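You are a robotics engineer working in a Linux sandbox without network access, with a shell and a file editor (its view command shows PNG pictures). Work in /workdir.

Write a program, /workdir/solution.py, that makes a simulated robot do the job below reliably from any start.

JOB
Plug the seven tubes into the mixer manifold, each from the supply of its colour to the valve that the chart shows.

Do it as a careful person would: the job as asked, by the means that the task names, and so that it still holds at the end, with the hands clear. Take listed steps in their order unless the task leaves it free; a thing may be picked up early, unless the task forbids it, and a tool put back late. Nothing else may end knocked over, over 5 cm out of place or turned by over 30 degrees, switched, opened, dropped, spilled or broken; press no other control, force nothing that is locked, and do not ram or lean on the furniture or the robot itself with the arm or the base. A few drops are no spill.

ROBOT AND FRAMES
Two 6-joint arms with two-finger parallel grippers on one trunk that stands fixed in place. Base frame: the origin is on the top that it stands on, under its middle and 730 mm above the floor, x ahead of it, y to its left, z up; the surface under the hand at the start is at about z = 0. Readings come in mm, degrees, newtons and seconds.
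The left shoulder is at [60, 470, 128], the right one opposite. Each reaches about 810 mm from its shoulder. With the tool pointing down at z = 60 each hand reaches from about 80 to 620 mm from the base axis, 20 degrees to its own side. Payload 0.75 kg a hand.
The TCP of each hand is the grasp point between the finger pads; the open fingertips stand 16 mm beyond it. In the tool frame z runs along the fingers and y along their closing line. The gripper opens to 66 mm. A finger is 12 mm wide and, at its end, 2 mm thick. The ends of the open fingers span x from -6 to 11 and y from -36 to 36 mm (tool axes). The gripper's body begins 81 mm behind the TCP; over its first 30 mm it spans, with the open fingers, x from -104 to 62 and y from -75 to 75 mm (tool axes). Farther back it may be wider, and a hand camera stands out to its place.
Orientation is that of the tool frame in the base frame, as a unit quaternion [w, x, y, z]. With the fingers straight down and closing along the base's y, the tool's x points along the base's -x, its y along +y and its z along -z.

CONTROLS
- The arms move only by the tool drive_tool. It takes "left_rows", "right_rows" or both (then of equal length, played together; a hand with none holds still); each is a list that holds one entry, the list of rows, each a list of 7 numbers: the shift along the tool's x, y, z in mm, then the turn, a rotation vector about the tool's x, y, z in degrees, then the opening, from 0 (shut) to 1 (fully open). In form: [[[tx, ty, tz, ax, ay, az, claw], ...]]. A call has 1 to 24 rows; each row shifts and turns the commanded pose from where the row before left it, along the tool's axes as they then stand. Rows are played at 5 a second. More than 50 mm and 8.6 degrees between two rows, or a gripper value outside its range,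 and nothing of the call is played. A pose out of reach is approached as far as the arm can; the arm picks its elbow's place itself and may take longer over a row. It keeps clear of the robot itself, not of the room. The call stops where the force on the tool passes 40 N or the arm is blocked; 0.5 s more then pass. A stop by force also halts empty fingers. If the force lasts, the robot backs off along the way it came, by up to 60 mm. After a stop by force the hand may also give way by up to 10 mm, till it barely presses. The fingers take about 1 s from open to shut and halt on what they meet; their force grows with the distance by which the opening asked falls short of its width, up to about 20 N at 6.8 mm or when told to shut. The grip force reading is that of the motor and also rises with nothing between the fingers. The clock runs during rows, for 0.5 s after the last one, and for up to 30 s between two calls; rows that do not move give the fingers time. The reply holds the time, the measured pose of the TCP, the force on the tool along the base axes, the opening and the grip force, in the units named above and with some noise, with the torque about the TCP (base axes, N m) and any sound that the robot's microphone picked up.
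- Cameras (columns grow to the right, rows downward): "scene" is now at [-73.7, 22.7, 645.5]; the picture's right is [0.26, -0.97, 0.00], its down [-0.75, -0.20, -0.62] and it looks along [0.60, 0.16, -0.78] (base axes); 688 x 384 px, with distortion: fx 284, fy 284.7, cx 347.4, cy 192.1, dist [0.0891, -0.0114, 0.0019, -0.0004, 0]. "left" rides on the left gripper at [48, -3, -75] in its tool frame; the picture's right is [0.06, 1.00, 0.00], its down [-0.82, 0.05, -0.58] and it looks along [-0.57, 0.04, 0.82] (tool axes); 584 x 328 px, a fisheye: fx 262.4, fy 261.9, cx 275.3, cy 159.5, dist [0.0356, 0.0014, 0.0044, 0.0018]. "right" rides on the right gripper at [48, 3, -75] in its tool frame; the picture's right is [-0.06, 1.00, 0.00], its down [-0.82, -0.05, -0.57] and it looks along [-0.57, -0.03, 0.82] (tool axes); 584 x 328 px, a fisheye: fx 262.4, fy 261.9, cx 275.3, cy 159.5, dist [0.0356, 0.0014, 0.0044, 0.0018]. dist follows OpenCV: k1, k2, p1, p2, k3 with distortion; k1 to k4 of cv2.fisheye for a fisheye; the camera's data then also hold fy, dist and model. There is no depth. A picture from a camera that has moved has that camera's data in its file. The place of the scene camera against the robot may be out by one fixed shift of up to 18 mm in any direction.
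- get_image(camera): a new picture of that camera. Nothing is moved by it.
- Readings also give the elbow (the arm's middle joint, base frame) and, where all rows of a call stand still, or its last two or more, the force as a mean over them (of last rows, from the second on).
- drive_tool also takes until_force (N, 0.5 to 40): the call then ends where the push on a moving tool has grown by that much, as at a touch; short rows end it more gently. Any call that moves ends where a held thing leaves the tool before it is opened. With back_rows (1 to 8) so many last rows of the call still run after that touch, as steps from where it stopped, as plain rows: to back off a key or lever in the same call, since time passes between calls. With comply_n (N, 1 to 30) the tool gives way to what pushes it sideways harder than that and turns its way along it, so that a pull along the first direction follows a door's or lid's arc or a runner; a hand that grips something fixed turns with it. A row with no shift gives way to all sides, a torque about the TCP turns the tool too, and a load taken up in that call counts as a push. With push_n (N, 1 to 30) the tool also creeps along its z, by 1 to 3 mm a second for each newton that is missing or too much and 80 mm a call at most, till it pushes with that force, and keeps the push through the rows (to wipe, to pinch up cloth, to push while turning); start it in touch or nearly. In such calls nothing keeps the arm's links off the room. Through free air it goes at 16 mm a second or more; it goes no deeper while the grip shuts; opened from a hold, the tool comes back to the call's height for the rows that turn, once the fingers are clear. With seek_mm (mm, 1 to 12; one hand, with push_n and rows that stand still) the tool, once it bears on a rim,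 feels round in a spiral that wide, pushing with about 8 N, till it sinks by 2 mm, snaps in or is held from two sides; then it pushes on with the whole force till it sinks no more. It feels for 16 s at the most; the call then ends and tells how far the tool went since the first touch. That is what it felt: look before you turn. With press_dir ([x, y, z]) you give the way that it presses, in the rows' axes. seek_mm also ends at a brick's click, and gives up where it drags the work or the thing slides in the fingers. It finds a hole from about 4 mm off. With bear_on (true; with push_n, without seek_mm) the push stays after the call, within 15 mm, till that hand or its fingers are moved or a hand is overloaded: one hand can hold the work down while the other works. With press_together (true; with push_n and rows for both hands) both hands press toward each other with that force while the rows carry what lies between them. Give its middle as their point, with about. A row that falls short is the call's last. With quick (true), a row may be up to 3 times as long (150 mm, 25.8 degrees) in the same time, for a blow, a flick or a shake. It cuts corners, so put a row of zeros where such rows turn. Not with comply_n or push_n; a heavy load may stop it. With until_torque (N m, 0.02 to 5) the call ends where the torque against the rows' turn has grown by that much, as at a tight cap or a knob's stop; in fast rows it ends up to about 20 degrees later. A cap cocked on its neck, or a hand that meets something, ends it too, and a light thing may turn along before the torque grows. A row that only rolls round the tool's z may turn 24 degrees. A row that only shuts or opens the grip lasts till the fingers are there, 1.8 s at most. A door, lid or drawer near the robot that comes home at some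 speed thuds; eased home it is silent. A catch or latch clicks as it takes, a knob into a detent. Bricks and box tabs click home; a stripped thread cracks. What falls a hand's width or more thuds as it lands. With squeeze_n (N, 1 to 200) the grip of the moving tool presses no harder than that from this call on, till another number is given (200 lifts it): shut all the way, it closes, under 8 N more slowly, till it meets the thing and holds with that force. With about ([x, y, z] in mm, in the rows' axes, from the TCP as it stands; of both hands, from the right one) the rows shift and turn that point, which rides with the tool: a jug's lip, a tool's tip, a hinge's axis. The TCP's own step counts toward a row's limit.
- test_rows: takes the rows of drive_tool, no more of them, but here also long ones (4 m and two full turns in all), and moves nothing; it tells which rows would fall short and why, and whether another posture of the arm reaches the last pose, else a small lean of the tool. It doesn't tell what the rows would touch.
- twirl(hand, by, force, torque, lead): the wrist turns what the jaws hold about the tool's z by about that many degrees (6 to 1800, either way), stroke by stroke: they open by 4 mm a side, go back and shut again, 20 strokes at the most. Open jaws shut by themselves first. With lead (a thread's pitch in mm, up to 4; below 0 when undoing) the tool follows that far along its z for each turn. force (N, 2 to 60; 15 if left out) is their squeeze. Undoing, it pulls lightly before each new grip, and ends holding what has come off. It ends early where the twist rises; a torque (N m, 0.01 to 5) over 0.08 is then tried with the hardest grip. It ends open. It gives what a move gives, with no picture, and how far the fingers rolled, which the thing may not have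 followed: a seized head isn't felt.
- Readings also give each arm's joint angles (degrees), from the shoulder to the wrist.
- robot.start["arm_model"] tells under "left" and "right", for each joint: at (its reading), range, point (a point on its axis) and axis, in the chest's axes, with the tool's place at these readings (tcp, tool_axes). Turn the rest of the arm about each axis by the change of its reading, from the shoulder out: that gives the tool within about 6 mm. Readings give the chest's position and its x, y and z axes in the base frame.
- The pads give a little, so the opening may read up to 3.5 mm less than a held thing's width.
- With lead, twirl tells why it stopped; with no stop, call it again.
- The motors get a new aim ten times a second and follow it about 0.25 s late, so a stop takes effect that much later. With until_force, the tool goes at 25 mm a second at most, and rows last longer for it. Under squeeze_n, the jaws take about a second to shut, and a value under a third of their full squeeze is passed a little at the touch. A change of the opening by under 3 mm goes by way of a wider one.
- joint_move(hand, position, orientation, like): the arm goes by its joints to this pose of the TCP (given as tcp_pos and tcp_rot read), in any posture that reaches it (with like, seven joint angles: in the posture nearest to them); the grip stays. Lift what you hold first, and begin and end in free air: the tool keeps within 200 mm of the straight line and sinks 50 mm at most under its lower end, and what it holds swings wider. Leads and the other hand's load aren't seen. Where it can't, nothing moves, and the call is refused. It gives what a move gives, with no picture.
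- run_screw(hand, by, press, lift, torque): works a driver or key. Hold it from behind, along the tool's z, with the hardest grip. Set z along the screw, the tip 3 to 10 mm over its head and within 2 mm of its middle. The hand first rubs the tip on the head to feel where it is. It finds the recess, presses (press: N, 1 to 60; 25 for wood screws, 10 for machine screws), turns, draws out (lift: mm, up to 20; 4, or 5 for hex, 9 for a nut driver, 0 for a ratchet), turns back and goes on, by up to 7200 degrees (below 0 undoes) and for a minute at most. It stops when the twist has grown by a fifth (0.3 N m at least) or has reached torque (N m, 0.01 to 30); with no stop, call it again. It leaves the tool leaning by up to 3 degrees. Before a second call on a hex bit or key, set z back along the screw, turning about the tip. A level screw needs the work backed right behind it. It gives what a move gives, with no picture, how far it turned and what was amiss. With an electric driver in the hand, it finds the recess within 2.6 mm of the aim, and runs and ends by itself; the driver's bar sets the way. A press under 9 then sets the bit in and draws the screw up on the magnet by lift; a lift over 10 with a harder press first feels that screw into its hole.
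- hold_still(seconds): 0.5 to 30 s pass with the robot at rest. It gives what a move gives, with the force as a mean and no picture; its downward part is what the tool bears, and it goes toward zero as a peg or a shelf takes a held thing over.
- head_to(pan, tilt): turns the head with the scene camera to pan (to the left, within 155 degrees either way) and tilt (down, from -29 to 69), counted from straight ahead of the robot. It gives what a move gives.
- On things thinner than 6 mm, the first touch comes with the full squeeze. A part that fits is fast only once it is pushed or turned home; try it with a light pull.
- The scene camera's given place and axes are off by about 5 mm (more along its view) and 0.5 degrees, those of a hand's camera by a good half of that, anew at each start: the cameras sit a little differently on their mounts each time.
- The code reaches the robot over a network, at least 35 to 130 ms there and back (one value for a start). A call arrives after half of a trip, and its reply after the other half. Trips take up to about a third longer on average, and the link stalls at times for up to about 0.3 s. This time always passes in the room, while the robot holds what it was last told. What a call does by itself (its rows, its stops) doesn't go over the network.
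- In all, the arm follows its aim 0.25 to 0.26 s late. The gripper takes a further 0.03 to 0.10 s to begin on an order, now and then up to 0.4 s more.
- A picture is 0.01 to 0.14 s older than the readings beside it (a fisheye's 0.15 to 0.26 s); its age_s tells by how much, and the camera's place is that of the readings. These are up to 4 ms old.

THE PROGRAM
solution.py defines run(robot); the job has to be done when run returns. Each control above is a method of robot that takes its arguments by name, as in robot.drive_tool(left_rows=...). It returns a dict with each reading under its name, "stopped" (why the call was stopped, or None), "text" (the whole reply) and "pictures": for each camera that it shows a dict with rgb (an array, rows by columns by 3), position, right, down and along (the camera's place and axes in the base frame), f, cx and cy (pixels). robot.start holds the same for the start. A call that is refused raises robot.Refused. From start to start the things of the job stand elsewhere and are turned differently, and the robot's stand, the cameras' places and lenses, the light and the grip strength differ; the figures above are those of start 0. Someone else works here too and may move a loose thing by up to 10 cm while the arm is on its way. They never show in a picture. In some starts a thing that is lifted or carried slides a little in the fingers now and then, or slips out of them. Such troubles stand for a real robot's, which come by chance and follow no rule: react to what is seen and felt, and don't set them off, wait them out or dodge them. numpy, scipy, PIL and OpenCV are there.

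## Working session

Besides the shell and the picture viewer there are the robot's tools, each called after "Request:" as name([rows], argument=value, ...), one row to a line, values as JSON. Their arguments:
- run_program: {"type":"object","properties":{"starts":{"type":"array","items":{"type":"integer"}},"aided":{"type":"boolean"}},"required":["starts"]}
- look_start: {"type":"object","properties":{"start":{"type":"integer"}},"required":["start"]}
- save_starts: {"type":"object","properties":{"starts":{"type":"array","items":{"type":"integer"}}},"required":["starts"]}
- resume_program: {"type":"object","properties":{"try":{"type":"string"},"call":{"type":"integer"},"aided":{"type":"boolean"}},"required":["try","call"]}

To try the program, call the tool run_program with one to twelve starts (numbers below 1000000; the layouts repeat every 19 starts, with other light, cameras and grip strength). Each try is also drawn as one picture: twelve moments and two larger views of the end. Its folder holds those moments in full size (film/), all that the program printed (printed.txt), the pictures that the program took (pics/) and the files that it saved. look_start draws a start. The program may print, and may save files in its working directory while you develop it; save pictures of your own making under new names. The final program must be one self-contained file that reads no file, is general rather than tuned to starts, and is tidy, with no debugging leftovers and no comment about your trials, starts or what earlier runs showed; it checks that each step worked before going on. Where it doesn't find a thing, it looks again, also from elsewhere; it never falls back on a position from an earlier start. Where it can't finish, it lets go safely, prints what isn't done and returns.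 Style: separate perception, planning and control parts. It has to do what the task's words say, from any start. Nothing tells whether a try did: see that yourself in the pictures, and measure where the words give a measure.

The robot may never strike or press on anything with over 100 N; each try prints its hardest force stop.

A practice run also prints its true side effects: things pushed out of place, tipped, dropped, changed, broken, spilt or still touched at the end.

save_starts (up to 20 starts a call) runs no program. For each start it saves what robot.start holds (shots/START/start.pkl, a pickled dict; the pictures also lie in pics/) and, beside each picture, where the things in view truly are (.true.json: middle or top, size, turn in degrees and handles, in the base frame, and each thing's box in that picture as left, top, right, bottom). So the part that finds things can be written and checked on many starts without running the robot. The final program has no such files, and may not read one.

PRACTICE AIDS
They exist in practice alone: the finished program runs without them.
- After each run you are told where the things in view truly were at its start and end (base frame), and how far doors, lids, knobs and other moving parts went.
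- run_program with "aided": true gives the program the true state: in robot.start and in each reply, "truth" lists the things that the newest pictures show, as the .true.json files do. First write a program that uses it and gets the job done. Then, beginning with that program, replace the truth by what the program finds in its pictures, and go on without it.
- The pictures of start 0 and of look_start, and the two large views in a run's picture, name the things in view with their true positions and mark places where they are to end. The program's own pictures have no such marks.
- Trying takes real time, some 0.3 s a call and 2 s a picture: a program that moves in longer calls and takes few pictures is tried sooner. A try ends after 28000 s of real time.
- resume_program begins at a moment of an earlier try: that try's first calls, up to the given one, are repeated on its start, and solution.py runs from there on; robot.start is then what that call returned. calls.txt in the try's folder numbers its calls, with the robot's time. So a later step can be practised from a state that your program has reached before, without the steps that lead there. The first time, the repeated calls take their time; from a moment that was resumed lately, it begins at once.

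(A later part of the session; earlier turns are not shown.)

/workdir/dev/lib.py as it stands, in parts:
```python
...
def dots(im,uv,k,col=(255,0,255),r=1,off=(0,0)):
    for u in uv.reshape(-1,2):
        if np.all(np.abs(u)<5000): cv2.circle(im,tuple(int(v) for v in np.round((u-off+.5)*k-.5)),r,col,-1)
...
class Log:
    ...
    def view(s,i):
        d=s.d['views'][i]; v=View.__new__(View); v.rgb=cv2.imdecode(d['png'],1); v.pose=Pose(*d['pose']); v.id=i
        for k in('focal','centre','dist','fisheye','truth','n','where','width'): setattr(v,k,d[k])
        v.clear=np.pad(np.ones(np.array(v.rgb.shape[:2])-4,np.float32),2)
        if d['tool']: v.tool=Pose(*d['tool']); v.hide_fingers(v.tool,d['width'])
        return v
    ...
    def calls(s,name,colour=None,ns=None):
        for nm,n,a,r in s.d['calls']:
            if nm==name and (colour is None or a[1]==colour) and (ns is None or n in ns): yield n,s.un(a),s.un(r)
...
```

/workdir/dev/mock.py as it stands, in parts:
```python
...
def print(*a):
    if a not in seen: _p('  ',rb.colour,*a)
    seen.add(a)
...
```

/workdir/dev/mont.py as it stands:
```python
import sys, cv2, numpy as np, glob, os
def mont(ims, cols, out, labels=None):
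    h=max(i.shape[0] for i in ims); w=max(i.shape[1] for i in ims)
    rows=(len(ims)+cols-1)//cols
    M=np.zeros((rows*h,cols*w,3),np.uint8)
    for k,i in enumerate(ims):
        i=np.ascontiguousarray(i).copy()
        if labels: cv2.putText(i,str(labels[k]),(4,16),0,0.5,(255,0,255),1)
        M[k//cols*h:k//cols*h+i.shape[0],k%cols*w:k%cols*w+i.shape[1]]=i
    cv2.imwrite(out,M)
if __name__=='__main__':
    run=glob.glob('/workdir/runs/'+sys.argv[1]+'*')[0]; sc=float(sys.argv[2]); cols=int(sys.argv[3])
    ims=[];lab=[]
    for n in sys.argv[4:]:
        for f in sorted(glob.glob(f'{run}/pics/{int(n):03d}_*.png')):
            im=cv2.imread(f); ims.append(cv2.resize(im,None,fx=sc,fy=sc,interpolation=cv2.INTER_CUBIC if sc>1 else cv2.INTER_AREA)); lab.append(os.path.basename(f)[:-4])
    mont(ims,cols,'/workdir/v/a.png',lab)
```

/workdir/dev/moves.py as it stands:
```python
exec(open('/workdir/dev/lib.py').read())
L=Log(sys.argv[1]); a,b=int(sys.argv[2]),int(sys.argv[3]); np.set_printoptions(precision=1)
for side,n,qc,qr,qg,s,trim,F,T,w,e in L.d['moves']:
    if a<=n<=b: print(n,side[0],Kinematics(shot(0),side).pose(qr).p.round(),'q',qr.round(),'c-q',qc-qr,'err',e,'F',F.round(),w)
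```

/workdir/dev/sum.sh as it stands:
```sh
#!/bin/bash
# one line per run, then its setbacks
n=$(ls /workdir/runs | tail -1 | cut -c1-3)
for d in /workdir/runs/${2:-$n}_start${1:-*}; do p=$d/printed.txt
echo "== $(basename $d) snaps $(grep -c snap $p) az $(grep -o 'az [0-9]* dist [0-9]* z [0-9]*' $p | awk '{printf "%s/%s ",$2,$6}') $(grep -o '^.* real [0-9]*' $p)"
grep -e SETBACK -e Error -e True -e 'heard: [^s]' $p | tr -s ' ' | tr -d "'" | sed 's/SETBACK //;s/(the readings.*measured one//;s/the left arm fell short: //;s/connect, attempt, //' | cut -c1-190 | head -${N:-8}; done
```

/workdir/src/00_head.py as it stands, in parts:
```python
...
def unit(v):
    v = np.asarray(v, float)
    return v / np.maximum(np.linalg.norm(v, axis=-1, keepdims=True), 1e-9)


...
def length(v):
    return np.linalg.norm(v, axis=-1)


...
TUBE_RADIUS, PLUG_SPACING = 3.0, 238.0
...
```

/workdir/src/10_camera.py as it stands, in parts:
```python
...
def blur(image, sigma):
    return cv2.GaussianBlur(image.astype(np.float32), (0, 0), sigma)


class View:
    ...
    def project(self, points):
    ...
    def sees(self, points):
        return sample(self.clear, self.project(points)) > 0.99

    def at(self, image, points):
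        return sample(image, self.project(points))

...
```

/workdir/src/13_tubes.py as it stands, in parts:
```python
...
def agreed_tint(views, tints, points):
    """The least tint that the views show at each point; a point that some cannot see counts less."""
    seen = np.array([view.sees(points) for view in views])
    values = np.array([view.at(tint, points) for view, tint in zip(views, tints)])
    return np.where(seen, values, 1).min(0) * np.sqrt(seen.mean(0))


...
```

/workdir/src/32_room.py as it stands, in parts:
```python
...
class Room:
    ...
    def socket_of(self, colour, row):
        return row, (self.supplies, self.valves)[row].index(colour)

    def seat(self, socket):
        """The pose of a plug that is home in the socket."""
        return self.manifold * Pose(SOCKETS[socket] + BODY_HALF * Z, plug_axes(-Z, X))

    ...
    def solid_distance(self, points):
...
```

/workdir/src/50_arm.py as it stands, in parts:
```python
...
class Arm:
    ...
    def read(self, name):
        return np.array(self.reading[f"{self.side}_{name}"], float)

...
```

Request:
run_program(starts=[190,381,573,764,956,1147,1339,1530,1721,1912,2105,2296])

```text
start 190: the program ran to its end; ended at 1010 s after 652 calls; force stops 0; side effects: none; picture: runs/041_start190/film.png
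truly, at the start (base frame, mm): brown tube middle [448.0, 405.0, 5.0]; brown plug middle [327.0, 399.0, 7.0], turned 94.0 degrees; brown plug middle [570.0, 409.0, 7.0], turned 91.0 degrees; white tube middle [261.0, -110.0, 5.0]; white plug middle [140.0, -128.0, 7.0], turned 98.0 degrees; white plug middle [382.0, -93.0, 7.0], turned 98.0 degrees; yellow tube middle [481.0, 481.0, 5.0]; yellow plug middle [359.0, 475.0, 7.0], turned 93.0 degrees; yellow plug middle [603.0, 487.0, 7.0], turned 93.0 degrees; green tube middle [349.0, -2.0, 5.0]; green plug middle [227.0, 1.0, 7.0], turned 89.0 degrees; green plug middle [471.0, -5.0, 7.0], turned 89.0 degrees; orange tube middle [366.0, 370.0, 5.0]; orange plug middle [244.0, 368.0, 7.0], turned 91.0 degrees; orange plug middle [488.0, 373.0, 7.0], turned 91.0 degrees; blue tube middle [369.0, -52.0, 5.0]
truly, at the end (base frame, mm): brown tube middle [400.0, 251.0, 105.0]; brown plug middle [366.0, 212.0, 41.0], turned -131.0 degrees; brown plug middle [435.0, 289.0, 40.0], turned -38.0 degrees; white tube middle [397.0, 268.0, 105.0]; white plug middle [437.0, 251.0, 40.0], turned -174.0 degrees; white plug middle [363.0, 287.0, 40.0], turned -6.0 degrees; yellow tube middle [404.0, 194.0, 106.0]; yellow plug middle [367.0, 173.0, 40.0], turned -109.0 degrees; yellow plug middle [438.0, 213.0, 40.0], turned -45.0 degrees; green tube middle [404.0, 212.0, 103.0]; green plug middle [439.0, 176.0, 40.0], turned -90.0 degrees; green plug middle [365.0, 249.0, 40.0], turned -90.0 degrees; orange tube middle [406.0, 100.0, 105.0]; orange plug middle [371.0, 60.0, 40.0], turned -132.0 degrees; orange plug middle [440.0, 137.0, 40.0], turned -44.0 degrees; blue tube middle [401.0, 117.0, 105.0]

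start 381: the program ran to its end; ended at 1074 s after 658 calls; force stops 0; side effects: none; picture: runs/041_start381/film.png
truly, at the start (base frame, mm): brown tube middle [455.0, 438.0, 5.0]; brown plug middle [335.0, 418.0, 7.0], turned 98.0 degrees; brown plug middle [574.0, 462.0, 7.0], turned 102.0 degrees; white tube middle [505.0, -88.0, 5.0]; white plug middle [386.0, -116.0, 7.0], turned 101.0 degrees; white plug middle [621.0, -52.0, 7.0], turned 109.0 degrees; yellow tube middle [294.0, 508.0, 6.0]; yellow plug middle [214.0, 416.0, 7.0], turned 140.0 degrees; yellow plug middle [381.0, 593.0, 7.0], turned 133.0 degrees; green tube middle [324.0, -5.0, 5.0]; green plug middle [209.0, -44.0, 7.0], turned 111.0 degrees; green plug middle [442.0, 27.0, 7.0], turned 103.0 degrees; orange tube middle [304.0, 340.0, 5.0]; orange plug middle [189.0, 302.0, 7.0], turned 109.0 degrees; orange plug middle [420.0, 379.0, 7.0], turned 109.0 degrees; blue tube middle [409.0, -25.0, 5.0]
truly, at the end (base frame, mm): brown tube middle [339.0, 260.0, 105.0]; brown plug middle [305.0, 219.0, 41.0], turned -162.0 degrees; brown plug middle [372.0, 299.0, 40.0], turned -44.0 degrees; white tube middle [333.0, 276.0, 105.0]; white plug middle [374.0, 261.0, 40.0], turned 179.0 degrees; white plug middle [299.0, 295.0, 40.0], turned -34.0 degrees; yellow tube middle [343.0, 203.0, 106.0]; yellow plug middle [306.0, 181.0, 41.0], turned 134.0 degrees; yellow plug middle [377.0, 223.0, 40.0], turned 2.0 degrees; green tube middle [344.0, 222.0, 103.0]; green plug middle [379.0, 186.0, 41.0], turned 179.0 degrees; green plug middle [302.0, 257.0, 40.0], turned 17.0 degrees; orange tube middle [349.0, 106.0, 105.0]; orange plug middle [314.0, 68.0, 41.0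], turned 48.0 degrees; orange plug middle [381.0, 147.0, 40.0], turned 137.0 degrees; blue tube middle [343.0, 124.0, 106.0]

start 573: the program ran to its end; ended at 1011 s after 625 calls; force stops 0; side effects: none; picture: runs/041_start573/film.png
truly, at the start (base frame, mm): brown tube middle [302.0, 408.0, 5.0]; brown plug middle [181.0, 394.0, 7.0], turned 97.0 degrees; brown plug middle [424.0, 422.0, 7.0], turned 97.0 degrees; white tube middle [412.0, -128.0, 5.0]; white plug middle [297.0, -168.0, 7.0], turned 109.0 degrees; white plug middle [527.0, -87.0, 7.0], turned 109.0 degrees; yellow tube middle [307.0, 505.0, 5.0]; yellow plug middle [186.0, 494.0, 7.0], turned 95.0 degrees; yellow plug middle [428.0, 519.0, 7.0], turned 97.0 degrees; green tube middle [279.0, 23.0, 5.0]; green plug middle [160.0, 47.0, 7.0], turned 78.0 degrees; green plug middle [399.0, -2.0, 7.0], turned 78.0 degrees; orange tube middle [366.0, 357.0, 5.0]; orange plug middle [246.0, 335.0, 7.0], turned 100.0 degrees; orange plug middle [486.0, 379.0, 7.0], turned 100.0 degrees; blue tube middle [351.0, -54.0, 5.0]
truly, at the end (base frame, mm): brown tube middle [425.0, 270.0, 105.0]; brown plug middle [383.0, 235.0, 42.0], turned -177.0 degrees; brown plug middle [464.0, 301.0, 41.0], turned -28.0 degrees; white tube middle [422.0, 287.0, 106.0]; white plug middle [460.0, 264.0, 41.0], turned -165.0 degrees; white plug middle [392.0, 310.0, 41.0], turned -20.0 degrees; yellow tube middle [419.0, 214.0, 106.0]; yellow plug middle [379.0, 197.0, 40.0], turned 168.0 degrees; yellow plug middle [455.0, 226.0, 40.0], turned -34.0 degrees; green tube middle [423.0, 232.0, 103.0]; green plug middle [450.0, 189.0, 40.0], turned 142.0 degrees; green plug middle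 [388.0, 272.0, 41.0], turned 56.0 degrees; orange tube middle [405.0, 119.0, 105.0]; orange plug middle [365.0, 84.0, 40.0], turned -153.0 degrees; orange plug middle [445.0, 150.0, 41.0], turned -37.0 degrees; blue tube middle [401.0, 135.0, 105.0]

start 764: the program ran to its end; ended at 1006 s after 645 calls; force stops 0; side effects: none; picture: runs/041_start764/film.png
truly, at the start (base frame, mm): brown tube middle [315.0, 451.0, 5.0]; brown plug middle [206.0, 506.0, 7.0], turned 62.0 degrees; brown plug middle [425.0, 397.0, 7.0], turned 65.0 degrees; white tube middle [373.0, -126.0, 5.0]; white plug middle [253.0, -148.0, 7.0], turned 100.0 degrees; white plug middle [493.0, -104.0, 7.0], turned 100.0 degrees; yellow tube middle [307.0, 462.0, 8.0]; yellow plug middle [229.0, 369.0, 8.0], turned -38.0 degrees; yellow plug middle [392.0, 550.0, 8.0], turned -46.0 degrees; green tube middle [347.0, 21.0, 5.0]; green plug middle [225.0, 32.0, 7.0], turned 85.0 degrees; green plug middle [468.0, 10.0, 7.0], turned 85.0 degrees; orange tube middle [385.0, 368.0, 5.0]; orange plug middle [263.0, 367.0, 7.0], turned 91.0 degrees; orange plug middle [507.0, 368.0, 7.0], turned 90.0 degrees; blue tube middle [271.0, -2.0, 5.0]
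truly, at the end (base frame, mm): brown tube middle [361.0, 269.0, 105.0]; brown plug middle [332.0, 224.0, 41.0], turned -136.0 degrees; brown plug middle [387.0, 312.0, 40.0], turned -46.0 degrees; white tube middle [353.0, 286.0, 105.0]; white plug middle [395.0, 275.0, 40.0], turned 179.0 degrees; white plug middle [316.0, 298.0, 40.0], turned 22.0 degrees; yellow tube middle [372.0, 214.0, 106.0]; yellow plug middle [339.0, 186.0, 40.0], turned -168.0 degrees; yellow plug middle [402.0, 238.0, 40.0], turned -44.0 degrees; green tube middle [370.0, 232.0, 103.0]; green plug middle [410.0, 201.0, 40.0], turned 135.0 degrees; green plug middle [324.0, 261.0, 40.0], turned 45.0 degrees; orange tube middle [390.0, 121.0, 105.0]; orange plug middle [362.0, 75.0, 40.0], turned -179.0 degrees; orange plug middle [417.0, 163.0, 40.0], turned 4.0 degrees; blue tube middle [383.0, 136.0, 105.0]

start 956: the program ran to its end; ended at 976 s after 631 calls; force stops 0; side effects: none; picture: runs/041_start956/film.png
truly, at the start (base frame, mm): brown tube middle [385.0, 415.0, 5.0]; brown plug middle [263.0, 415.0, 7.0], turned 90.0 degrees; brown plug middle [507.0, 415.0, 7.0], turned 90.0 degrees; white tube middle [422.0, -111.0, 5.0]; white plug middle [301.0, -96.0, 7.0], turned 83.0 degrees; white plug middle [543.0, -127.0, 7.0], turned 83.0 degrees; yellow tube middle [307.0, 477.0, 5.0]; yellow plug middle [191.0, 438.0, 7.0], turned 108.0 degrees; yellow plug middle [423.0, 514.0, 7.0], turned 108.0 degrees; green tube middle [358.0, -5.0, 5.0]; green plug middle [236.0, -7.0, 7.0], turned 91.0 degrees; green plug middle [480.0, -3.0, 7.0], turned 91.0 degrees; orange tube middle [388.0, 354.0, 5.0]; orange plug middle [266.0, 348.0, 7.0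], turned 92.0 degrees; orange plug middle [510.0, 359.0, 7.0], turned 92.0 degrees; blue tube middle [463.0, -74.0, 5.0]
truly, at the end (base frame, mm): brown tube middle [435.0, 262.0, 105.0]; brown plug middle [395.0, 226.0, 41.0], turned -180.0 degrees; brown plug middle [473.0, 295.0, 40.0], turned -27.0 degrees; white tube middle [431.0, 277.0, 105.0]; white plug middle [470.0, 258.0, 40.0], turned -160.0 degrees; white plug middle [401.0, 302.0, 41.0], turned -43.0 degrees; yellow tube middle [431.0, 206.0, 106.0]; yellow plug middle [392.0, 188.0, 40.0], turned -137.0 degrees; yellow plug middle [467.0, 220.0, 40.0], turned -28.0 degrees; green tube middle [434.0, 223.0, 103.0]; green plug middle [464.0, 182.0, 40.0], turned -165.0 degrees; green plug middle [398.0, 264.0, 41.0], turned -16.0 degrees; orange tube middle [422.0, 109.0, 105.0]; orange plug middle [382.0, 75.0, 40.0], turned 122.0 degrees; orange plug middle [460.0, 143.0, 40.0], turned 56.0 degrees; blue tube middle [420.0, 126.0, 105.0]

start 1147: the program ran to its end; ended at 1054 s after 641 calls; force stops 0; side effects: none; picture: runs/041_start1147/film.png
truly, at the start (base frame, mm): brown tube middle [308.0, 441.0, 11.0]; brown plug middle [200.0, 497.0, 11.0], turned 25.0 degrees; brown plug middle [419.0, 391.0, 9.0], turned 50.0 degrees; white tube middle [358.0, -98.0, 5.0]; white plug middle [236.0, -103.0, 7.0], turned 93.0 degrees; white plug middle [480.0, -92.0, 7.0], turned 93.0 degrees; yellow tube middle [313.0, 441.0, 6.0]; yellow plug middle [205.0, 384.0, 7.0], turned 119.0 degrees; yellow plug middle [420.0, 498.0, 7.0], turned 117.0 degrees; green tube middle [303.0, 39.0, 5.0]; green plug middle [193.0, 92.0, 7.0], turned 61.0 degrees; green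 plug middle [418.0, -2.0, 7.0], turned 74.0 degrees; orange tube middle [450.0, 389.0, 5.0]; orange plug middle [330.0, 367.0, 7.0], turned 99.0 degrees; orange plug middle [569.0, 414.0, 7.0], turned 102.0 degrees; blue tube middle [460.0, -73.0, 5.0]
truly, at the end (base frame, mm): brown tube middle [375.0, 266.0, 105.0]; brown plug middle [338.0, 228.0, 41.0], turned -151.0 degrees; brown plug middle [411.0, 301.0, 40.0], turned -43.0 degrees; white tube middle [371.0, 283.0, 106.0]; white plug middle [411.0, 264.0, 40.0], turned -179.0 degrees; white plug middle [339.0, 303.0, 41.0], turned -13.0 degrees; yellow tube middle [375.0, 208.0, 106.0]; yellow plug middle [336.0, 189.0, 40.0], turned 167.0 degrees; yellow plug middle [410.0, 225.0, 40.0], turned -42.0 degrees; green tube middle [377.0, 228.0, 104.0]; green plug middle [409.0, 188.0, 41.0], turned 180.0 degrees; green plug middle [338.0, 265.0, 40.0], turned 19.0 degrees; orange tube middle [372.0, 114.0, 105.0]; orange plug middle [334.0, 76.0, 41.0], turned -133.0 degrees; orange plug middle [407.0, 149.0, 40.0], turned -43.0 degrees; blue tube middle [366.0, 131.0, 105.0]

start 1339: the program ran to its end; ended at 1000 s after 632 calls; force stops 0; side effects: none; picture: runs/041_start1339/film.png
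truly, at the start (base frame, mm): brown tube middle [268.0, 371.0, 5.0]; brown plug middle [147.0, 356.0, 7.0], turned 97.0 degrees; brown plug middle [389.0, 387.0, 7.0], turned 97.0 degrees; white tube middle [457.0, -84.0, 5.0]; white plug middle [335.0, -87.0, 7.0], turned 91.0 degrees; white plug middle [579.0, -81.0, 7.0], turned 91.0 degrees; yellow tube middle [333.0, 509.0, 5.0]; yellow plug middle [211.0, 511.0, 7.0], turned 89.0 degrees; yellow plug middle [455.0, 506.0, 7.0], turned 89.0 degrees; green tube middle [372.0, 9.0, 5.0]; green plug middle [250.0, 3.0, 7.0], turned 93.0 degrees; green plug middle [493.0, 15.0, 7.0], turned 93.0 degrees; orange tube middle [352.0, 402.0, 5.0]; orange plug middle [232.0, 421.0, 7.0], turned 81.0 degrees; orange plug middle [473.0, 384.0, 7.0], turned 81.0 degrees; blue tube middle [266.0, -49.0, 5.0]
truly, at the end (base frame, mm): brown tube middle [355.0, 263.0, 105.0]; brown plug middle [310.0, 235.0, 40.0], turned 171.0 degrees; brown plug middle [399.0, 289.0, 40.0], turned -44.0 degrees; white tube middle [355.0, 280.0, 105.0]; white plug middle [389.0, 253.0, 40.0], turned -180.0 degrees; white plug middle [329.0, 309.0, 40.0], turned -16.0 degrees; yellow tube middle [341.0, 207.0, 106.0]; yellow plug middle [299.0, 198.0, 40.0], turned -118.0 degrees; yellow plug middle [379.0, 216.0, 40.0], turned -44.0 degrees; green tube middle [347.0, 224.0, 103.0]; green plug middle [369.0, 180.0, 40.0], turned -137.0 degrees; green plug middle [319.0, 272.0, 40.0], turned -47.0 degrees; orange tube middle [316.0, 116.0, 105.0]; orange plug middle [270.0, 89.0, 40.0], turned -103.0 degrees; orange plug middle [358.0, 142.0, 40.0], turned -90.0 degrees; blue tube middle [315.0, 135.0, 106.0]

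start 1530: the program ran to its end; ended at 1008 s after 631 calls; force stops 0; side effects: none; picture: runs/041_start1530/film.png
truly, at the start (base frame, mm): brown tube middle [457.0, 434.0, 5.0]; brown plug middle [335.0, 423.0, 7.0], turned 95.0 degrees; brown plug middle [578.0, 444.0, 7.0], turned 95.0 degrees; white tube middle [465.0, -65.0, 5.0]; white plug middle [344.0, -77.0, 7.0], turned 95.0 degrees; white plug middle [587.0, -54.0, 7.0], turned 95.0 degrees; yellow tube middle [443.0, 509.0, 5.0]; yellow plug middle [321.0, 515.0, 7.0], turned 86.0 degrees; yellow plug middle [565.0, 507.0, 7.0], turned 90.0 degrees; green tube middle [316.0, 39.0, 6.0]; green plug middle [211.0, 100.0, 7.0], turned 58.0 degrees; green plug middle [428.0, -9.0, 7.0], turned 68.0 degrees; orange tube middle [321.0, 351.0, 5.0]; orange plug middle [200.0, 349.0, 7.0], turned 91.0 degrees; orange plug middle [443.0, 353.0, 7.0], turned 91.0 degrees; blue tube middle [259.0, -13.0, 5.0]
truly, at the end (base frame, mm): brown tube middle [376.0, 261.0, 104.0]; brown plug middle [341.0, 221.0, 40.0], turned -157.0 degrees; brown plug middle [408.0, 300.0, 40.0], turned -40.0 degrees; white tube middle [370.0, 277.0, 105.0]; white plug middle [411.0, 262.0, 40.0], turned -171.0 degrees; white plug middle [336.0, 296.0, 41.0], turned -12.0 degrees; yellow tube middle [380.0, 205.0, 106.0]; yellow plug middle [343.0, 183.0, 40.0], turned -179.0 degrees; yellow plug middle [413.0, 224.0, 40.0], turned -35.0 degrees; green tube middle [381.0, 224.0, 103.0]; green plug middle [415.0, 187.0, 40.0], turned -172.0 degrees; green plug middle [339.0, 258.0, 41.0], turned 1.0 degrees; orange tube middle [384.0, 109.0, 105.0]; orange plug middle [350.0, 69.0, 40.0],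 turned -105.0 degrees; orange plug middle [417.0, 148.0, 41.0], turned -75.0 degrees; blue tube middle [377.0, 126.0, 105.0]

start 1721: the program ran to its end; ended at 1057 s after 649 calls; force stops 0; side effects: none; picture: runs/041_start1721/film.png
truly, at the start (base frame, mm): brown tube middle [319.0, 376.0, 5.0]; brown plug middle [221.0, 303.0, 7.0], turned 127.0 degrees; brown plug middle [418.0, 446.0, 7.0], turned 124.0 degrees; white tube middle [451.0, -126.0, 5.0]; white plug middle [334.0, -92.0, 7.0], turned 74.0 degrees; white plug middle [568.0, -160.0, 7.0], turned 74.0 degrees; yellow tube middle [469.0, 476.0, 5.0]; yellow plug middle [347.0, 475.0, 7.0], turned 90.0 degrees; yellow plug middle [591.0, 476.0, 7.0], turned 90.0 degrees; green tube middle [307.0, 13.0, 5.0]; green plug middle [185.0, 16.0, 7.0], turned 89.0 degrees; green plug middle [429.0, 10.0, 7.0], turned 89.0 degrees; orange tube middle [353.0, 419.0, 9.0]; orange plug middle [264.0, 502.0, 7.0], turned -134.0 degrees; orange plug middle [449.0, 345.0, 7.0], turned -126.0 degrees; blue tube middle [297.0, -42.0, 5.0]
truly, at the end (base frame, mm): brown tube middle [370.0, 271.0, 105.0]; brown plug middle [334.0, 232.0, 40.0], turned -174.0 degrees; brown plug middle [404.0, 309.0, 40.0], turned -43.0 degrees; white tube middle [365.0, 288.0, 105.0]; white plug middle [406.0, 271.0, 40.0], turned 180.0 degrees; white plug middle [332.0, 308.0, 40.0], turned -12.0 degrees; yellow tube middle [371.0, 215.0, 106.0]; yellow plug middle [335.0, 194.0, 40.0], turned -126.0 degrees; yellow plug middle [406.0, 233.0, 40.0], turned -45.0 degrees; green tube middle [373.0, 232.0, 103.0]; green plug middle [407.0, 195.0, 40.0], turned 134.0 degrees; green plug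 middle [333.0, 270.0, 41.0], turned 44.0 degrees; orange tube middle [375.0, 116.0, 106.0]; orange plug middle [338.0, 80.0, 41.0], turned -106.0 degrees; orange plug middle [407.0, 156.0, 40.0], turned -86.0 degrees; blue tube middle [369.0, 135.0, 105.0]

start 1912: the program ran to its end; ended at 1041 s after 681 calls; force stops 0; side effects: none; picture: runs/041_start1912/film.png
truly, at the start (base frame, mm): brown tube middle [307.0, 444.0, 5.0]; brown plug middle [192.0, 485.0, 7.0], turned 70.0 degrees; brown plug middle [421.0, 401.0, 7.0], turned 70.0 degrees; white tube middle [403.0, -107.0, 5.0]; white plug middle [286.0, -140.0, 7.0], turned 105.0 degrees; white plug middle [520.0, -73.0, 7.0], turned 105.0 degrees; yellow tube middle [472.0, 530.0, 5.0]; yellow plug middle [350.0, 536.0, 7.0], turned 86.0 degrees; yellow plug middle [594.0, 529.0, 7.0], turned 91.0 degrees; green tube middle [391.0, 14.0, 5.0]; green plug middle [269.0, 21.0, 7.0], turned 86.0 degrees; green plug middle [512.0, 6.0, 7.0], turned 86.0 degrees; orange tube middle [380.0, 347.0, 5.0]; orange plug middle [259.0, 332.0, 7.0], turned 97.0 degrees; orange plug middle [501.0, 361.0, 7.0], turned 97.0 degrees; blue tube middle [363.0, -87.0, 7.0]
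truly, at the end (base frame, mm): brown tube middle [401.0, 254.0, 105.0]; brown plug middle [363.0, 218.0, 41.0], turned -153.0 degrees; brown plug middle [439.0, 289.0, 40.0], turned -44.0 degrees; white tube middle [398.0, 272.0, 105.0]; white plug middle [437.0, 251.0, 40.0], turned 178.0 degrees; white plug middle [367.0, 294.0, 41.0], turned 0.0 degrees; yellow tube middle [399.0, 198.0, 106.0]; yellow plug middle [360.0, 180.0, 41.0], turned -176.0 degrees; yellow plug middle [435.0, 213.0, 40.0], turned -44.0 degrees; green tube middle [400.0, 215.0, 104.0]; green plug middle [433.0, 176.0, 41.0], turned -46.0 degrees; green plug middle [365.0, 256.0, 40.0], turned -136.0 degrees; orange tube middle [393.0, 104.0, 105.0]; orange plug middle [354.0, 67.0, 41.0], turned -135.0 degrees; orange plug middle [430.0, 137.0, 40.0], turned -44.0 degrees; blue tube middle [390.0, 120.0, 105.0]

start 2105: the program ran to its end; ended at 994 s after 639 calls; force stops 0; side effects: none; picture: runs/041_start2105/film.png
truly, at the start (base frame, mm): brown tube middle [500.0, 436.0, 5.0]; brown plug middle [386.0, 393.0, 7.0], turned 111.0 degrees; brown plug middle [615.0, 477.0, 7.0], turned 108.0 degrees; white tube middle [403.0, -92.0, 5.0]; white plug middle [281.0, -98.0, 7.0], turned 93.0 degrees; white plug middle [525.0, -85.0, 7.0], turned 93.0 degrees; yellow tube middle [309.0, 514.0, 5.0]; yellow plug middle [190.0, 542.0, 7.0], turned 77.0 degrees; yellow plug middle [427.0, 486.0, 7.0], turned 77.0 degrees; green tube middle [338.0, 21.0, 5.0]; green plug middle [216.0, 25.0, 7.0], turned 88.0 degrees; green plug middle [460.0, 18.0, 7.0], turned 88.0 degrees; orange tube middle [383.0, 352.0, 5.0]; orange plug middle [262.0, 362.0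, 7.0], turned 85.0 degrees; orange plug middle [505.0, 343.0, 7.0], turned 85.0 degrees; blue tube middle [270.0, -48.0, 5.0]
truly, at the end (base frame, mm): brown tube middle [385.0, 265.0, 105.0]; brown plug middle [347.0, 227.0, 41.0], turned 180.0 degrees; brown plug middle [420.0, 300.0, 40.0], turned -43.0 degrees; white tube middle [381.0, 281.0, 105.0]; white plug middle [420.0, 263.0, 40.0], turned -176.0 degrees; white plug middle [348.0, 302.0, 40.0], turned -6.0 degrees; yellow tube middle [385.0, 208.0, 106.0]; yellow plug middle [346.0, 188.0, 40.0], turned -177.0 degrees; yellow plug middle [419.0, 225.0, 40.0], turned -43.0 degrees; green tube middle [387.0, 227.0, 103.0]; green plug middle [418.0, 187.0, 40.0], turned 179.0 degrees; green plug middle [348.0, 264.0, 40.0], turned -1.0 degrees; orange tube middle [382.0, 112.0, 106.0]; orange plug middle [344.0, 75.0, 41.0], turned 91.0 degrees; orange plug middle [417.0, 148.0, 40.0], turned 91.0 degrees; blue tube middle [378.0, 130.0, 105.0]

start 2296: the program ran to its end; ended at 960 s after 631 calls; force stops 0; side effects: none; picture: runs/041_start2296/film.png
truly, at the start (base frame, mm): brown tube middle [331.0, 416.0, 5.0]; brown plug middle [209.0, 426.0, 7.0], turned 85.0 degrees; brown plug middle [452.0, 406.0, 7.0], turned 85.0 degrees; white tube middle [357.0, -133.0, 5.0]; white plug middle [237.0, -112.0, 7.0], turned 80.0 degrees; white plug middle [478.0, -154.0, 7.0], turned 80.0 degrees; yellow tube middle [446.0, 536.0, 5.0]; yellow plug middle [327.0, 566.0, 7.0], turned 76.0 degrees; yellow plug middle [564.0, 506.0, 7.0], turned 76.0 degrees; green tube middle [324.0, 1.0, 5.0]; green plug middle [202.0, 3.0, 7.0], turned 89.0 degrees; green plug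 middle [446.0, -1.0, 7.0], turned 89.0 degrees; orange tube middle [376.0, 363.0, 5.0]; orange plug middle [254.0, 367.0, 7.0], turned 88.0 degrees; orange plug middle [498.0, 360.0, 7.0], turned 88.0 degrees; blue tube middle [417.0, -59.0, 5.0]
truly, at the end (base frame, mm): brown tube middle [345.0, 260.0, 104.0]; brown plug middle [315.0, 215.0, 40.0], turned -134.0 degrees; brown plug middle [371.0, 303.0, 40.0], turned -43.0 degrees; white tube middle [336.0, 277.0, 105.0]; white plug middle [379.0, 266.0, 41.0], turned 179.0 degrees; white plug middle [300.0, 290.0, 40.0], turned 35.0 degrees; yellow tube middle [355.0, 205.0, 106.0]; yellow plug middle [322.0, 178.0, 40.0], turned -165.0 degrees; yellow plug middle [386.0, 229.0, 40.0], turned -45.0 degrees; green tube middle [354.0, 223.0, 103.0]; green plug middle [393.0, 192.0, 40.0], turned 134.0 degrees; green plug middle [308.0, 252.0, 40.0], turned 44.0 degrees; orange tube middle [373.0, 112.0, 105.0]; orange plug middle [344.0, 67.0, 40.0], turned 139.0 degrees; orange plug middle [400.0, 154.0, 40.0], turned 46.0 degrees; blue tube middle [365.0, 127.0, 105.0]
```

```bash
cd /workdir && cp -r src keep/src_041 && bash dev/sum.sh | grep -v lies_on; grep -h -e 'Not done' -e 'All seven' runs/041*/printed.txt | sort | uniq -c; cat > dev/fin.py <<'E'
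# final close-up and scene picture of each run, from pics/
import glob,sys,cv2,numpy as np,os
sys.path.append('/workdir/dev')
from mont import mont
ims=[];lab=[]
for d in sorted(glob.glob('/workdir/runs/'+sys.argv[1]),key=lambda d:int(d.split('start')[-1])):
    a=cv2.imread(sorted(glob.glob(d+'/pics/*_left.png'))[-1])[0:170,120:440]
    b=cv2.imread(sorted(glob.glob(d+'/pics/*_scene.png'))[-1])[130:250,250:400]
    ims.append(np.hstack([a,cv2.resize(b,(212,170),interpolation=cv2.INTER_CUBIC)])); lab.append(d.split('start')[-1])
mont(ims,3,'/workdir/v/a.png',lab)
E
ls runs/041_start190/pics | tail -4; ls runs/041_start190 runs/041_start190/film; python3 dev/fin.py '041*'
```

```text
== 041_start1147 snaps 14 az 200/52 169/35 179/49 200/48 150/56 176/22 172/39 177/50  [641 1054] real 1246
[56 107] heard: thud
[522 861] [work, plug_valve] the free white plug is out of reach [ 37.2 -3.3 0. 112.4 -0.3 74.2 -154.8]
== 041_start1339 snaps 14 az 190/54 161/45 162/57 188/46 198/126 171/52 164/50  [632 1000] real 1182
== 041_start1530 snaps 14 az 185/45 181/43 173/43 193/48 157/53 183/37 177/49  [631 1007] real 1194
== 041_start1721 snaps 14 az 192/39 180/44 160/47 186/44 190/115 176/32 174/47  [649 1057] real 1209
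== 041_start190 snaps 14 az 192/47 181/46 180/50 186/33 208/117 180/36 179/47  [652 1010] real 1205
== 041_start1912 snaps 14 az 190/42 175/48 176/57 182/37 154/59 180/39 175/47  [681 1041] real 1239
== 041_start2105 snaps 14 az 191/51 173/41 174/37 179/45 150/47 183/45 161/43  [639 994] real 1193
== 041_start2296 snaps 14 az 185/47 181/38 189/43 183/44 164/53 197/57 191/57  [631 960] real 1170
== 041_start381 snaps 14 az 199/49 178/35 176/28 192/40 155/46 175/49 182/49  [658 1074] real 1240
== 041_start573 snaps 14 az 168/50 141/31 165/49 198/57 144/50 177/48 173/50  [625 1010] real 1156
== 041_start764 snaps 14 az 168/52 175/39 177/45 181/47 163/48 195/46 187/55  [645 1006] real 1196
== 041_start956 snaps 14 az 189/46 173/43 173/47 179/34 184/128 176/39 162/49  [631 976] real 1149
     12 All seven tubes are plugged in as the chart shows.
695_left.json
695_left.png
698_scene.json
698_scene.png
runs/041_start190:
calls.txt
film
film.png
log.pkl
pics
printed.txt
solution.py

runs/041_start190/film:
00_0s.png
01_52s.png
02_87s.png
03_147s.png
04_225s.png
05_329s.png
06_443s.png
07_584s.png
08_698s.png
09_826s.png
10_936s.png
11_1010s.png
```

View /workdir/v/a.png

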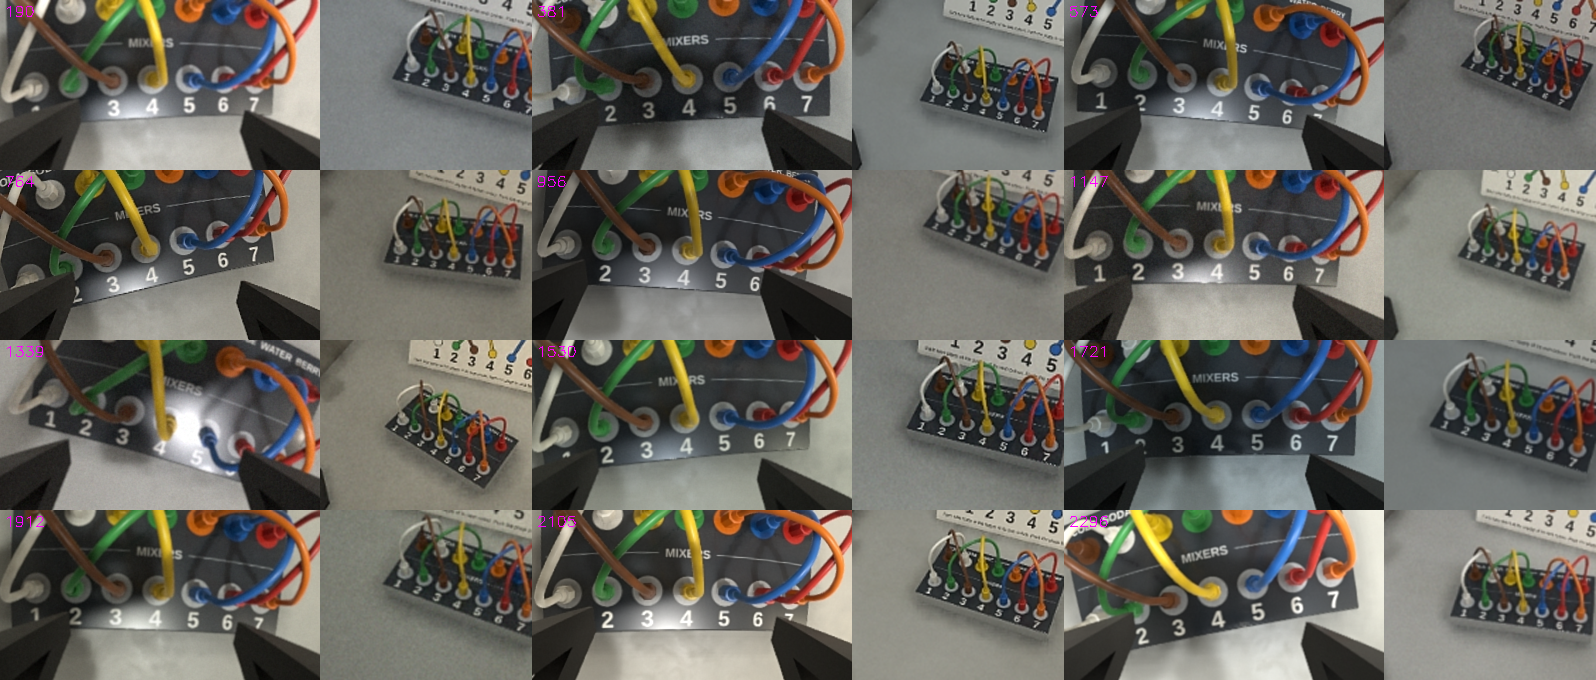

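```bash
cd /workdir && python3 - <<'E'
exec(open('/workdir/dev/lib.py').read())
for run,lo,hi in(('040_start84',465,520),('039_start84',425,475),('039_start46',425,490)):
    L=Log(run); print(run)
    for i,v in enumerate(L.d['views']):
        if lo<v['n']<hi: print(' ',i,v['n'],v['where'][-2][:8],v['tool'] and v['tool'][0].round(),[(t['centre']) for t in v['truth'] if t['name'].startswith('green')][::2])
L=Log('041_start1147'); print([(i,v['n'],v['where'][-2][:8]) for i,v in enumerate(L.d['views']) if 515<v['n']<535])
for n,a,r in L.calls('find_hanging_plug','white'): print(n,a[3],r[0].p,r[1])
E
python3 dev/moves.py 041_start1147 52 58 | cut -c1-160;  python3 dev/moves.py 039_start46 46 49 | cut -c1-160
```

```text
040_start84
  114 469 plug_sup [180. 219.  19.] [[195.0, 115.0, 8.0], [243.0, 6.0, 8.0]]
  115 473 insert [380. 203. 110.] [[358.0, 134.0, 149.0], [370.0, 46.0, 96.0]]
  116 475 insert [385. 205.  84.] [[408.0, 150.0, 126.0], [464.0, 84.0, 71.0]]
  117 490 spot_fre None [[406.0, 152.0, 101.0], [464.0, 85.0, 51.0]]
  118 493 spot_fre [298. 159. 240.] [[406.0, 152.0, 101.0], [464.0, 85.0, 51.0]]
  119 495 spot_fre [260. 207. 242.] [[406.0, 152.0, 101.0], [464.0, 85.0, 51.0]]
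  120 497 plug_val [465. 180. 143.] [[406.0, 152.0, 101.0], [464.0, 85.0, 51.0]]
  121 499 plug_val [431. 133. 137.] [[407.0, 150.0, 99.0], [466.0, 81.0, 50.0]]
  122 502 plug_val [461.  75.  98.] [[408.0, 151.0, 96.0], [465.0, 85.0, 41.0]]
  123 506 plug_val [468.  73.  59.] [[412.0, 152.0, 95.0], [468.0, 86.0, 40.0]]
  124 514 spot_fre None [[390.0, 169.0, 139.0], [402.0, 136.0, 138.0]]
  125 516 spot_fre [293. 158. 234.] [[390.0, 169.0, 139.0], [402.0, 136.0, 138.0]]
  126 518 spot_fre [256. 204. 237.] [[390.0, 169.0, 139.0], [402.0, 136.0, 138.0]]
039_start84
  97 429 plug_sup [191. 244.  19.] [[193.0, 139.0, 9.0], [221.0, 23.0, 7.0]]
  98 433 insert [381. 203. 111.] [[321.0, 148.0, 148.0], [273.0, 74.0, 93.0]]
  99 435 insert [384. 204.  88.] [[345.0, 141.0, 133.0], [313.0, 54.0, 86.0]]
  100 448 plug_val None [[346.0, 142.0, 119.0], [309.0, 43.0, 111.0]]
  101 451 plug_val [364.  52. 121.] [[347.0, 144.0, 117.0], [308.0, 55.0, 93.0]]
  102 453 plug_val [306.  51. 134.] [[341.0, 148.0, 118.0], [272.0, 74.0, 104.0]]
  103 455 plug_val None [[338.0, 150.0, 119.0], [287.0, 59.0, 107.0]]
  104 457 plug_val [283.  29. 200.] [[338.0, 150.0, 119.0], [287.0, 59.0, 107.0]]
  105 459 plug_val [267.  76. 202.] [[338.0, 150.0, 119.0], [287.0, 59.0, 107.0]]
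  106 462 plug_val [309.  71. 152.] [[338.0, 150.0, 119.0], [287.0, 59.0, 107.0]]
  107 466 plug_val [300.  61. 117.] [[338.0, 150.0, 119.0], [288.0, 58.0, 107.0]]
  108 470 insert [303. 276. 107.] [[344.0, 245.0, 124.0], [299.0, 279.0, 96.0]]
  109 472 insert [304. 275.  83.] [[342.0, 246.0, 115.0], [300.0, 278.0, 73.0]]
039_start46
  92 427 plug_sup [203. 243.  18.] [[183.0, 136.0, 8.0], [179.0, 14.0, 7.0]]
  93 431 insert [384. 200. 109.] [[303.0, 169.0, 141.0], [222.0, 124.0, 82.0]]
  94 433 insert [387. 203.  86.] [[316.0, 166.0, 127.0], [234.0, 113.0, 78.0]]
  95 448 plug_val None [[328.0, 155.0, 122.0], [255.0, 72.0, 123.0]]
  96 451 plug_val [255.  48. 206.] [[328.0, 155.0, 122.0], [255.0, 72.0, 123.0]]
  97 453 plug_val [248.  94. 209.] [[328.0, 155.0, 122.0], [255.0, 72.0, 123.0]]
  98 456 plug_val [274.  82. 168.] [[328.0, 155.0, 122.0], [255.0, 72.0, 123.0]]
  99 460 plug_val [267.  75. 133.] [[328.0, 155.0, 122.0], [255.0, 72.0, 123.0]]
  100 464 insert [301. 272. 108.] [[345.0, 237.0, 128.0], [299.0, 275.0, 99.0]]
  101 466 insert [300. 274.  81.] [[342.0, 238.0, 117.0], [299.0, 277.0, 73.0]]
  102 482 survey None [[336.0, 236.0, 103.0], [299.0, 275.0, 40.0]]
  103 484 look_alo [332. 510. 178.] [[336.0, 236.0, 103.0], [299.0, 275.0, 40.0]]
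  104 486 look_alo [331. 448. 183.] [[336.0, 236.0, 103.0], [299.0, 275.0, 40.0]]
  105 488 carry [426. 522.  69.] [[336.0, 236.0, 103.0], [299.0, 275.0, 40.0]]
[(119, 517, 'spot_fre'), (120, 520, 'plug_val'), (121, 522, 'plug_val'), (122, 525, 'spot_fre'), (123, 528, 'plug_val'), (124, 530, 'plug_val'), (125, 533, 'plug_val')]
522 [273.52 272.52  17.74] [317.32 267.65  22.33] 0.6845268671907896
530 [258.63 282.3   42.34] [259.48 282.9   38.94] 0.6474350629392447
52 l [343. 458.  33.] q [  3.   1. 129.  -2.  53.  29.] c-q [-0.5  0.6  0.4  0.1 -0.5 -0.4] err [ 0.2 -0.6  0.7] F [0. 1. 2.] 20.2
53 l [343. 459.  17.] q [  3.   3. 131.  -2.  49.  29.] c-q [-0.4  0.5  0.5  0.2 -0.6 -0.5] err [0.8 0.1 0.3] F [ 0. -0.  5.] 20.2
54 l [343. 460.  16.] q [  3.   3. 131.  -1.  49.  28.] c-q [-0.   0.4  0.6 -0.2 -0.7  0. ] err [0.5 1.4 0. ] F [-1.  0.  9.] 4.6
55 l [343. 461. 176.] q [  3. -11. 113.  -1.  82.  29.] c-q [-0.2 -0.9 -0.3 -0.  -0.2 -0.2] err [-0.6  1.   1. ] F [ 1.  0. -4.] 4.6
56 l [504. 465. 183.] q [ 1. 19. 73. -1. 91.  0.] c-q [-0.2 -0.7  0.6 -0.1 -0.5 -0.3] err [-0.4 -1.6  3.8] F [ 4. -1.  1.] 4.6
57 l [503. 465.  21.] q [ 1. 28. 92. -1. 64.  0.] c-q [-0.1  0.3  0.5 -0.1 -0.5 -0.1] err [-0.4 -0.5  0.8] F [ 1. -0.  1.] 4.6
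58 l [502. 465.  19.] q [ 1. 28. 92. -2. 64.  0.] c-q [-0.1  0.1  0.5  0.  -0.5 -0.1] err [-1.  -0.5 -0.7] F [-0.  0.  2.] 30.6
46 l [226. 124.  18.] q [ 64.  18. 108.   1.  57.  65.] c-q [ 0.4 -0.1  0.4  0.6 -0.6  0.4] err [1.2 0.4 0.5] F [ 1. -1.  2.] 27.9
47 l [226. 124.  18.] q [ 64.  18. 108.   1.  57.  65.] c-q [ 0.4  0.   0.4  0.5 -0.6  0.4] err [ 1.2 -0.   1.3] F [0. 2. 9.] 27.5
48 l [226. 122.  18.] q [ 64.  18. 108.   2.  56.  66.] c-q [0.3 0.1 0.3 0.4 0.1 0.1] err [ 1.1 -2.   1.1] F [ 1. -1.  8.] 13.6
49 r [389.  13.  55.] q [ 44.  33.  93.  79.  36. -14.] c-q [ 0.2 -0.2 -0.4  1.1 -0.4 -0. ] err [-0.1 -1.  -4.3] F [-4. -3.  2.] 66.0
```

```bash
cd /workdir && cat > dev/t23.py <<'E'
exec(open('/workdir/dev/lib.py').read())
import time
def follow_standing_tube(views, colour, seat, solid_distance):
    """Grows a smooth course up from a seated plug along what the views show; returns it and its mean tint."""
    tints = [blur(cv2.dilate(view.tints[colour], np.ones((3, 3))), 1.5 if view.fisheye else 0.5) for view in views]
    random, count = np.random.default_rng(0), 32
    step = PLUG_SPACING / (count + 3)
    courses = seat(np.outer(np.arange(4), -step * Z))[None]
    scores = np.zeros(1)
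    for _ in range(count):
        parents = random.integers(len(courses), size=20000)
        ahead = unit(courses[parents, -1] - courses[parents, -2])
        bent = unit(ahead + 0.22 * random.normal(size=ahead.shape))
        ends = courses[parents, -1] + step * bent
        seen = np.array([view.sees(ends) for view in views])
        values = np.array([view.at(tint, ends) for view, tint in zip(views, tints)])
        gains = agreed_tint(views, tints, ends) + 0.5 * (seen * values).mean(0)
        grown = scores[parents] + gains - 2 * length(bent - ahead) ** 2 - 5 * ((solid_distance(ends) < 2) | (ends[:, 2] < 2))
        order = np.argsort(-grown)
        cells = np.round(np.hstack([ends / 3, bent / 0.25])[order])
        kept = order[np.sort(np.unique(cells, axis=0, return_index=True)[1])[:1500]]
        courses, scores = np.hstack([courses[parents[kept]], ends[kept, None]]), grown[kept]
    return courses[0], scores[0] / count
ims=[];lab=[]
for run in('040_start84','040_start5','040_start13'):
    L=Log(run); txt=open(L.dir+'/printed.txt').read(); room=next(L.calls('plan_carry'))[1][0]; cnt={}
    for c,i,j in re.findall(r'spot (\w+) \[(\d+), (\d+)\]',txt):
        cnt[c]=cnt.get(c,0)+1
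        if cnt[c] not in(1,2,7,11): continue
        vs=[L.view(k) for k in(int(i)-1,int(i),int(j))]; seat=room.seat(room.socket_of(c,0)); t0=time.time()
        P,s=follow_standing_tube(vs,c,seat,room.solid_distance)
        T=[np.array(t['centre']) for t in vs[0].truth+vs[1].truth if t['name']==c+' plug']
        print(run,c,P[-1].round(),round(s,2),T and (P[-1]-max(T,key=lambda t:length(t-seat.p))).round(),round(time.time()-t0,1))
        if c=='white' and cnt[c]==1 or c=='green' and cnt[c]<3:
            for v in vs:
                im=v.rgb[:,:,::-1].copy(); dots(im,v.project(P),1); ims.append(im[:280,40:540]); lab.append(c)
mont(ims,3,'/workdir/v/a.png',lab)
E
python3 dev/t23.py
```

```text
040_start84 red [205. 107.  46.] 1.43 [] 5.4
040_start84 blue [213. 146.  56.] 1.24 [] 3.9
040_start84 orange [199. 180.  29.] 1.25 [  3.   2. -14.] 2.9
040_start84 green [466.  84.  59.] 0.86 [ 2. -1.  8.] 3.0
040_start84 green [464. 129. 136.] 0.74 [62. -7. -2.] 3.5
040_start84 yellow [222. 193.  49.] 1.45 [10. -1. -1.] 3.1
040_start84 white [226. 219.  62.] 1.16 [10. -2. 15.] 3.3
040_start84 white [232. 222.  55.] 1.16 [16.  1.  8.] 3.3
040_start84 brown [222. 324.  54.] 1.28 [11. -0.  5.] 3.1
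040_start84 green [459. 124. 148.] 0.73 [ 56. -12.  11.] 3.1
040_start84 green [436. 127. 126.] 0.75 [ 33.  -9. -11.] 3.2
040_start5 red [137.  50.  53.] 1.45 [] 3.2
040_start5 blue [213. 224.  41.] 1.37 [] 4.1
040_start5 orange [153. 168.  60.] 1.39 [14.  1.  6.] 3.6
040_start5 yellow [174. 287.  56.] 1.36 [10. -9.  9.] 3.3
040_start5 white [198. 361.  46.] 1.14 [11. -5. 12.] 3.3
040_start5 brown [161. 299.  51.] 0.99 [12. -4.  4.] 3.3
040_start13 red [256.  57.  49.] 1.46 [] 3.5
040_start13 blue [246. 123.  48.] 1.42 [] 3.4
040_start13 orange [235. 163.  24.] 1.3 [ -4.   2. -12.] 3.5
040_start13 yellow [244. 280.  57.] 1.38 [-0. -1.  3.] 3.7
040_start13 white [235. 251.  51.] 1.24 [ 1. -2.  8.] 3.7
040_start13 brown [231. 339.  51.] 1.25 [-2. -2.  5.] 2.6
```

```bash
cd /workdir && python3 -c "
import cv2; a=cv2.imread('v/a.png'); cv2.imwrite('v/a.png',a[:560])"
```

```text
(no output)
```

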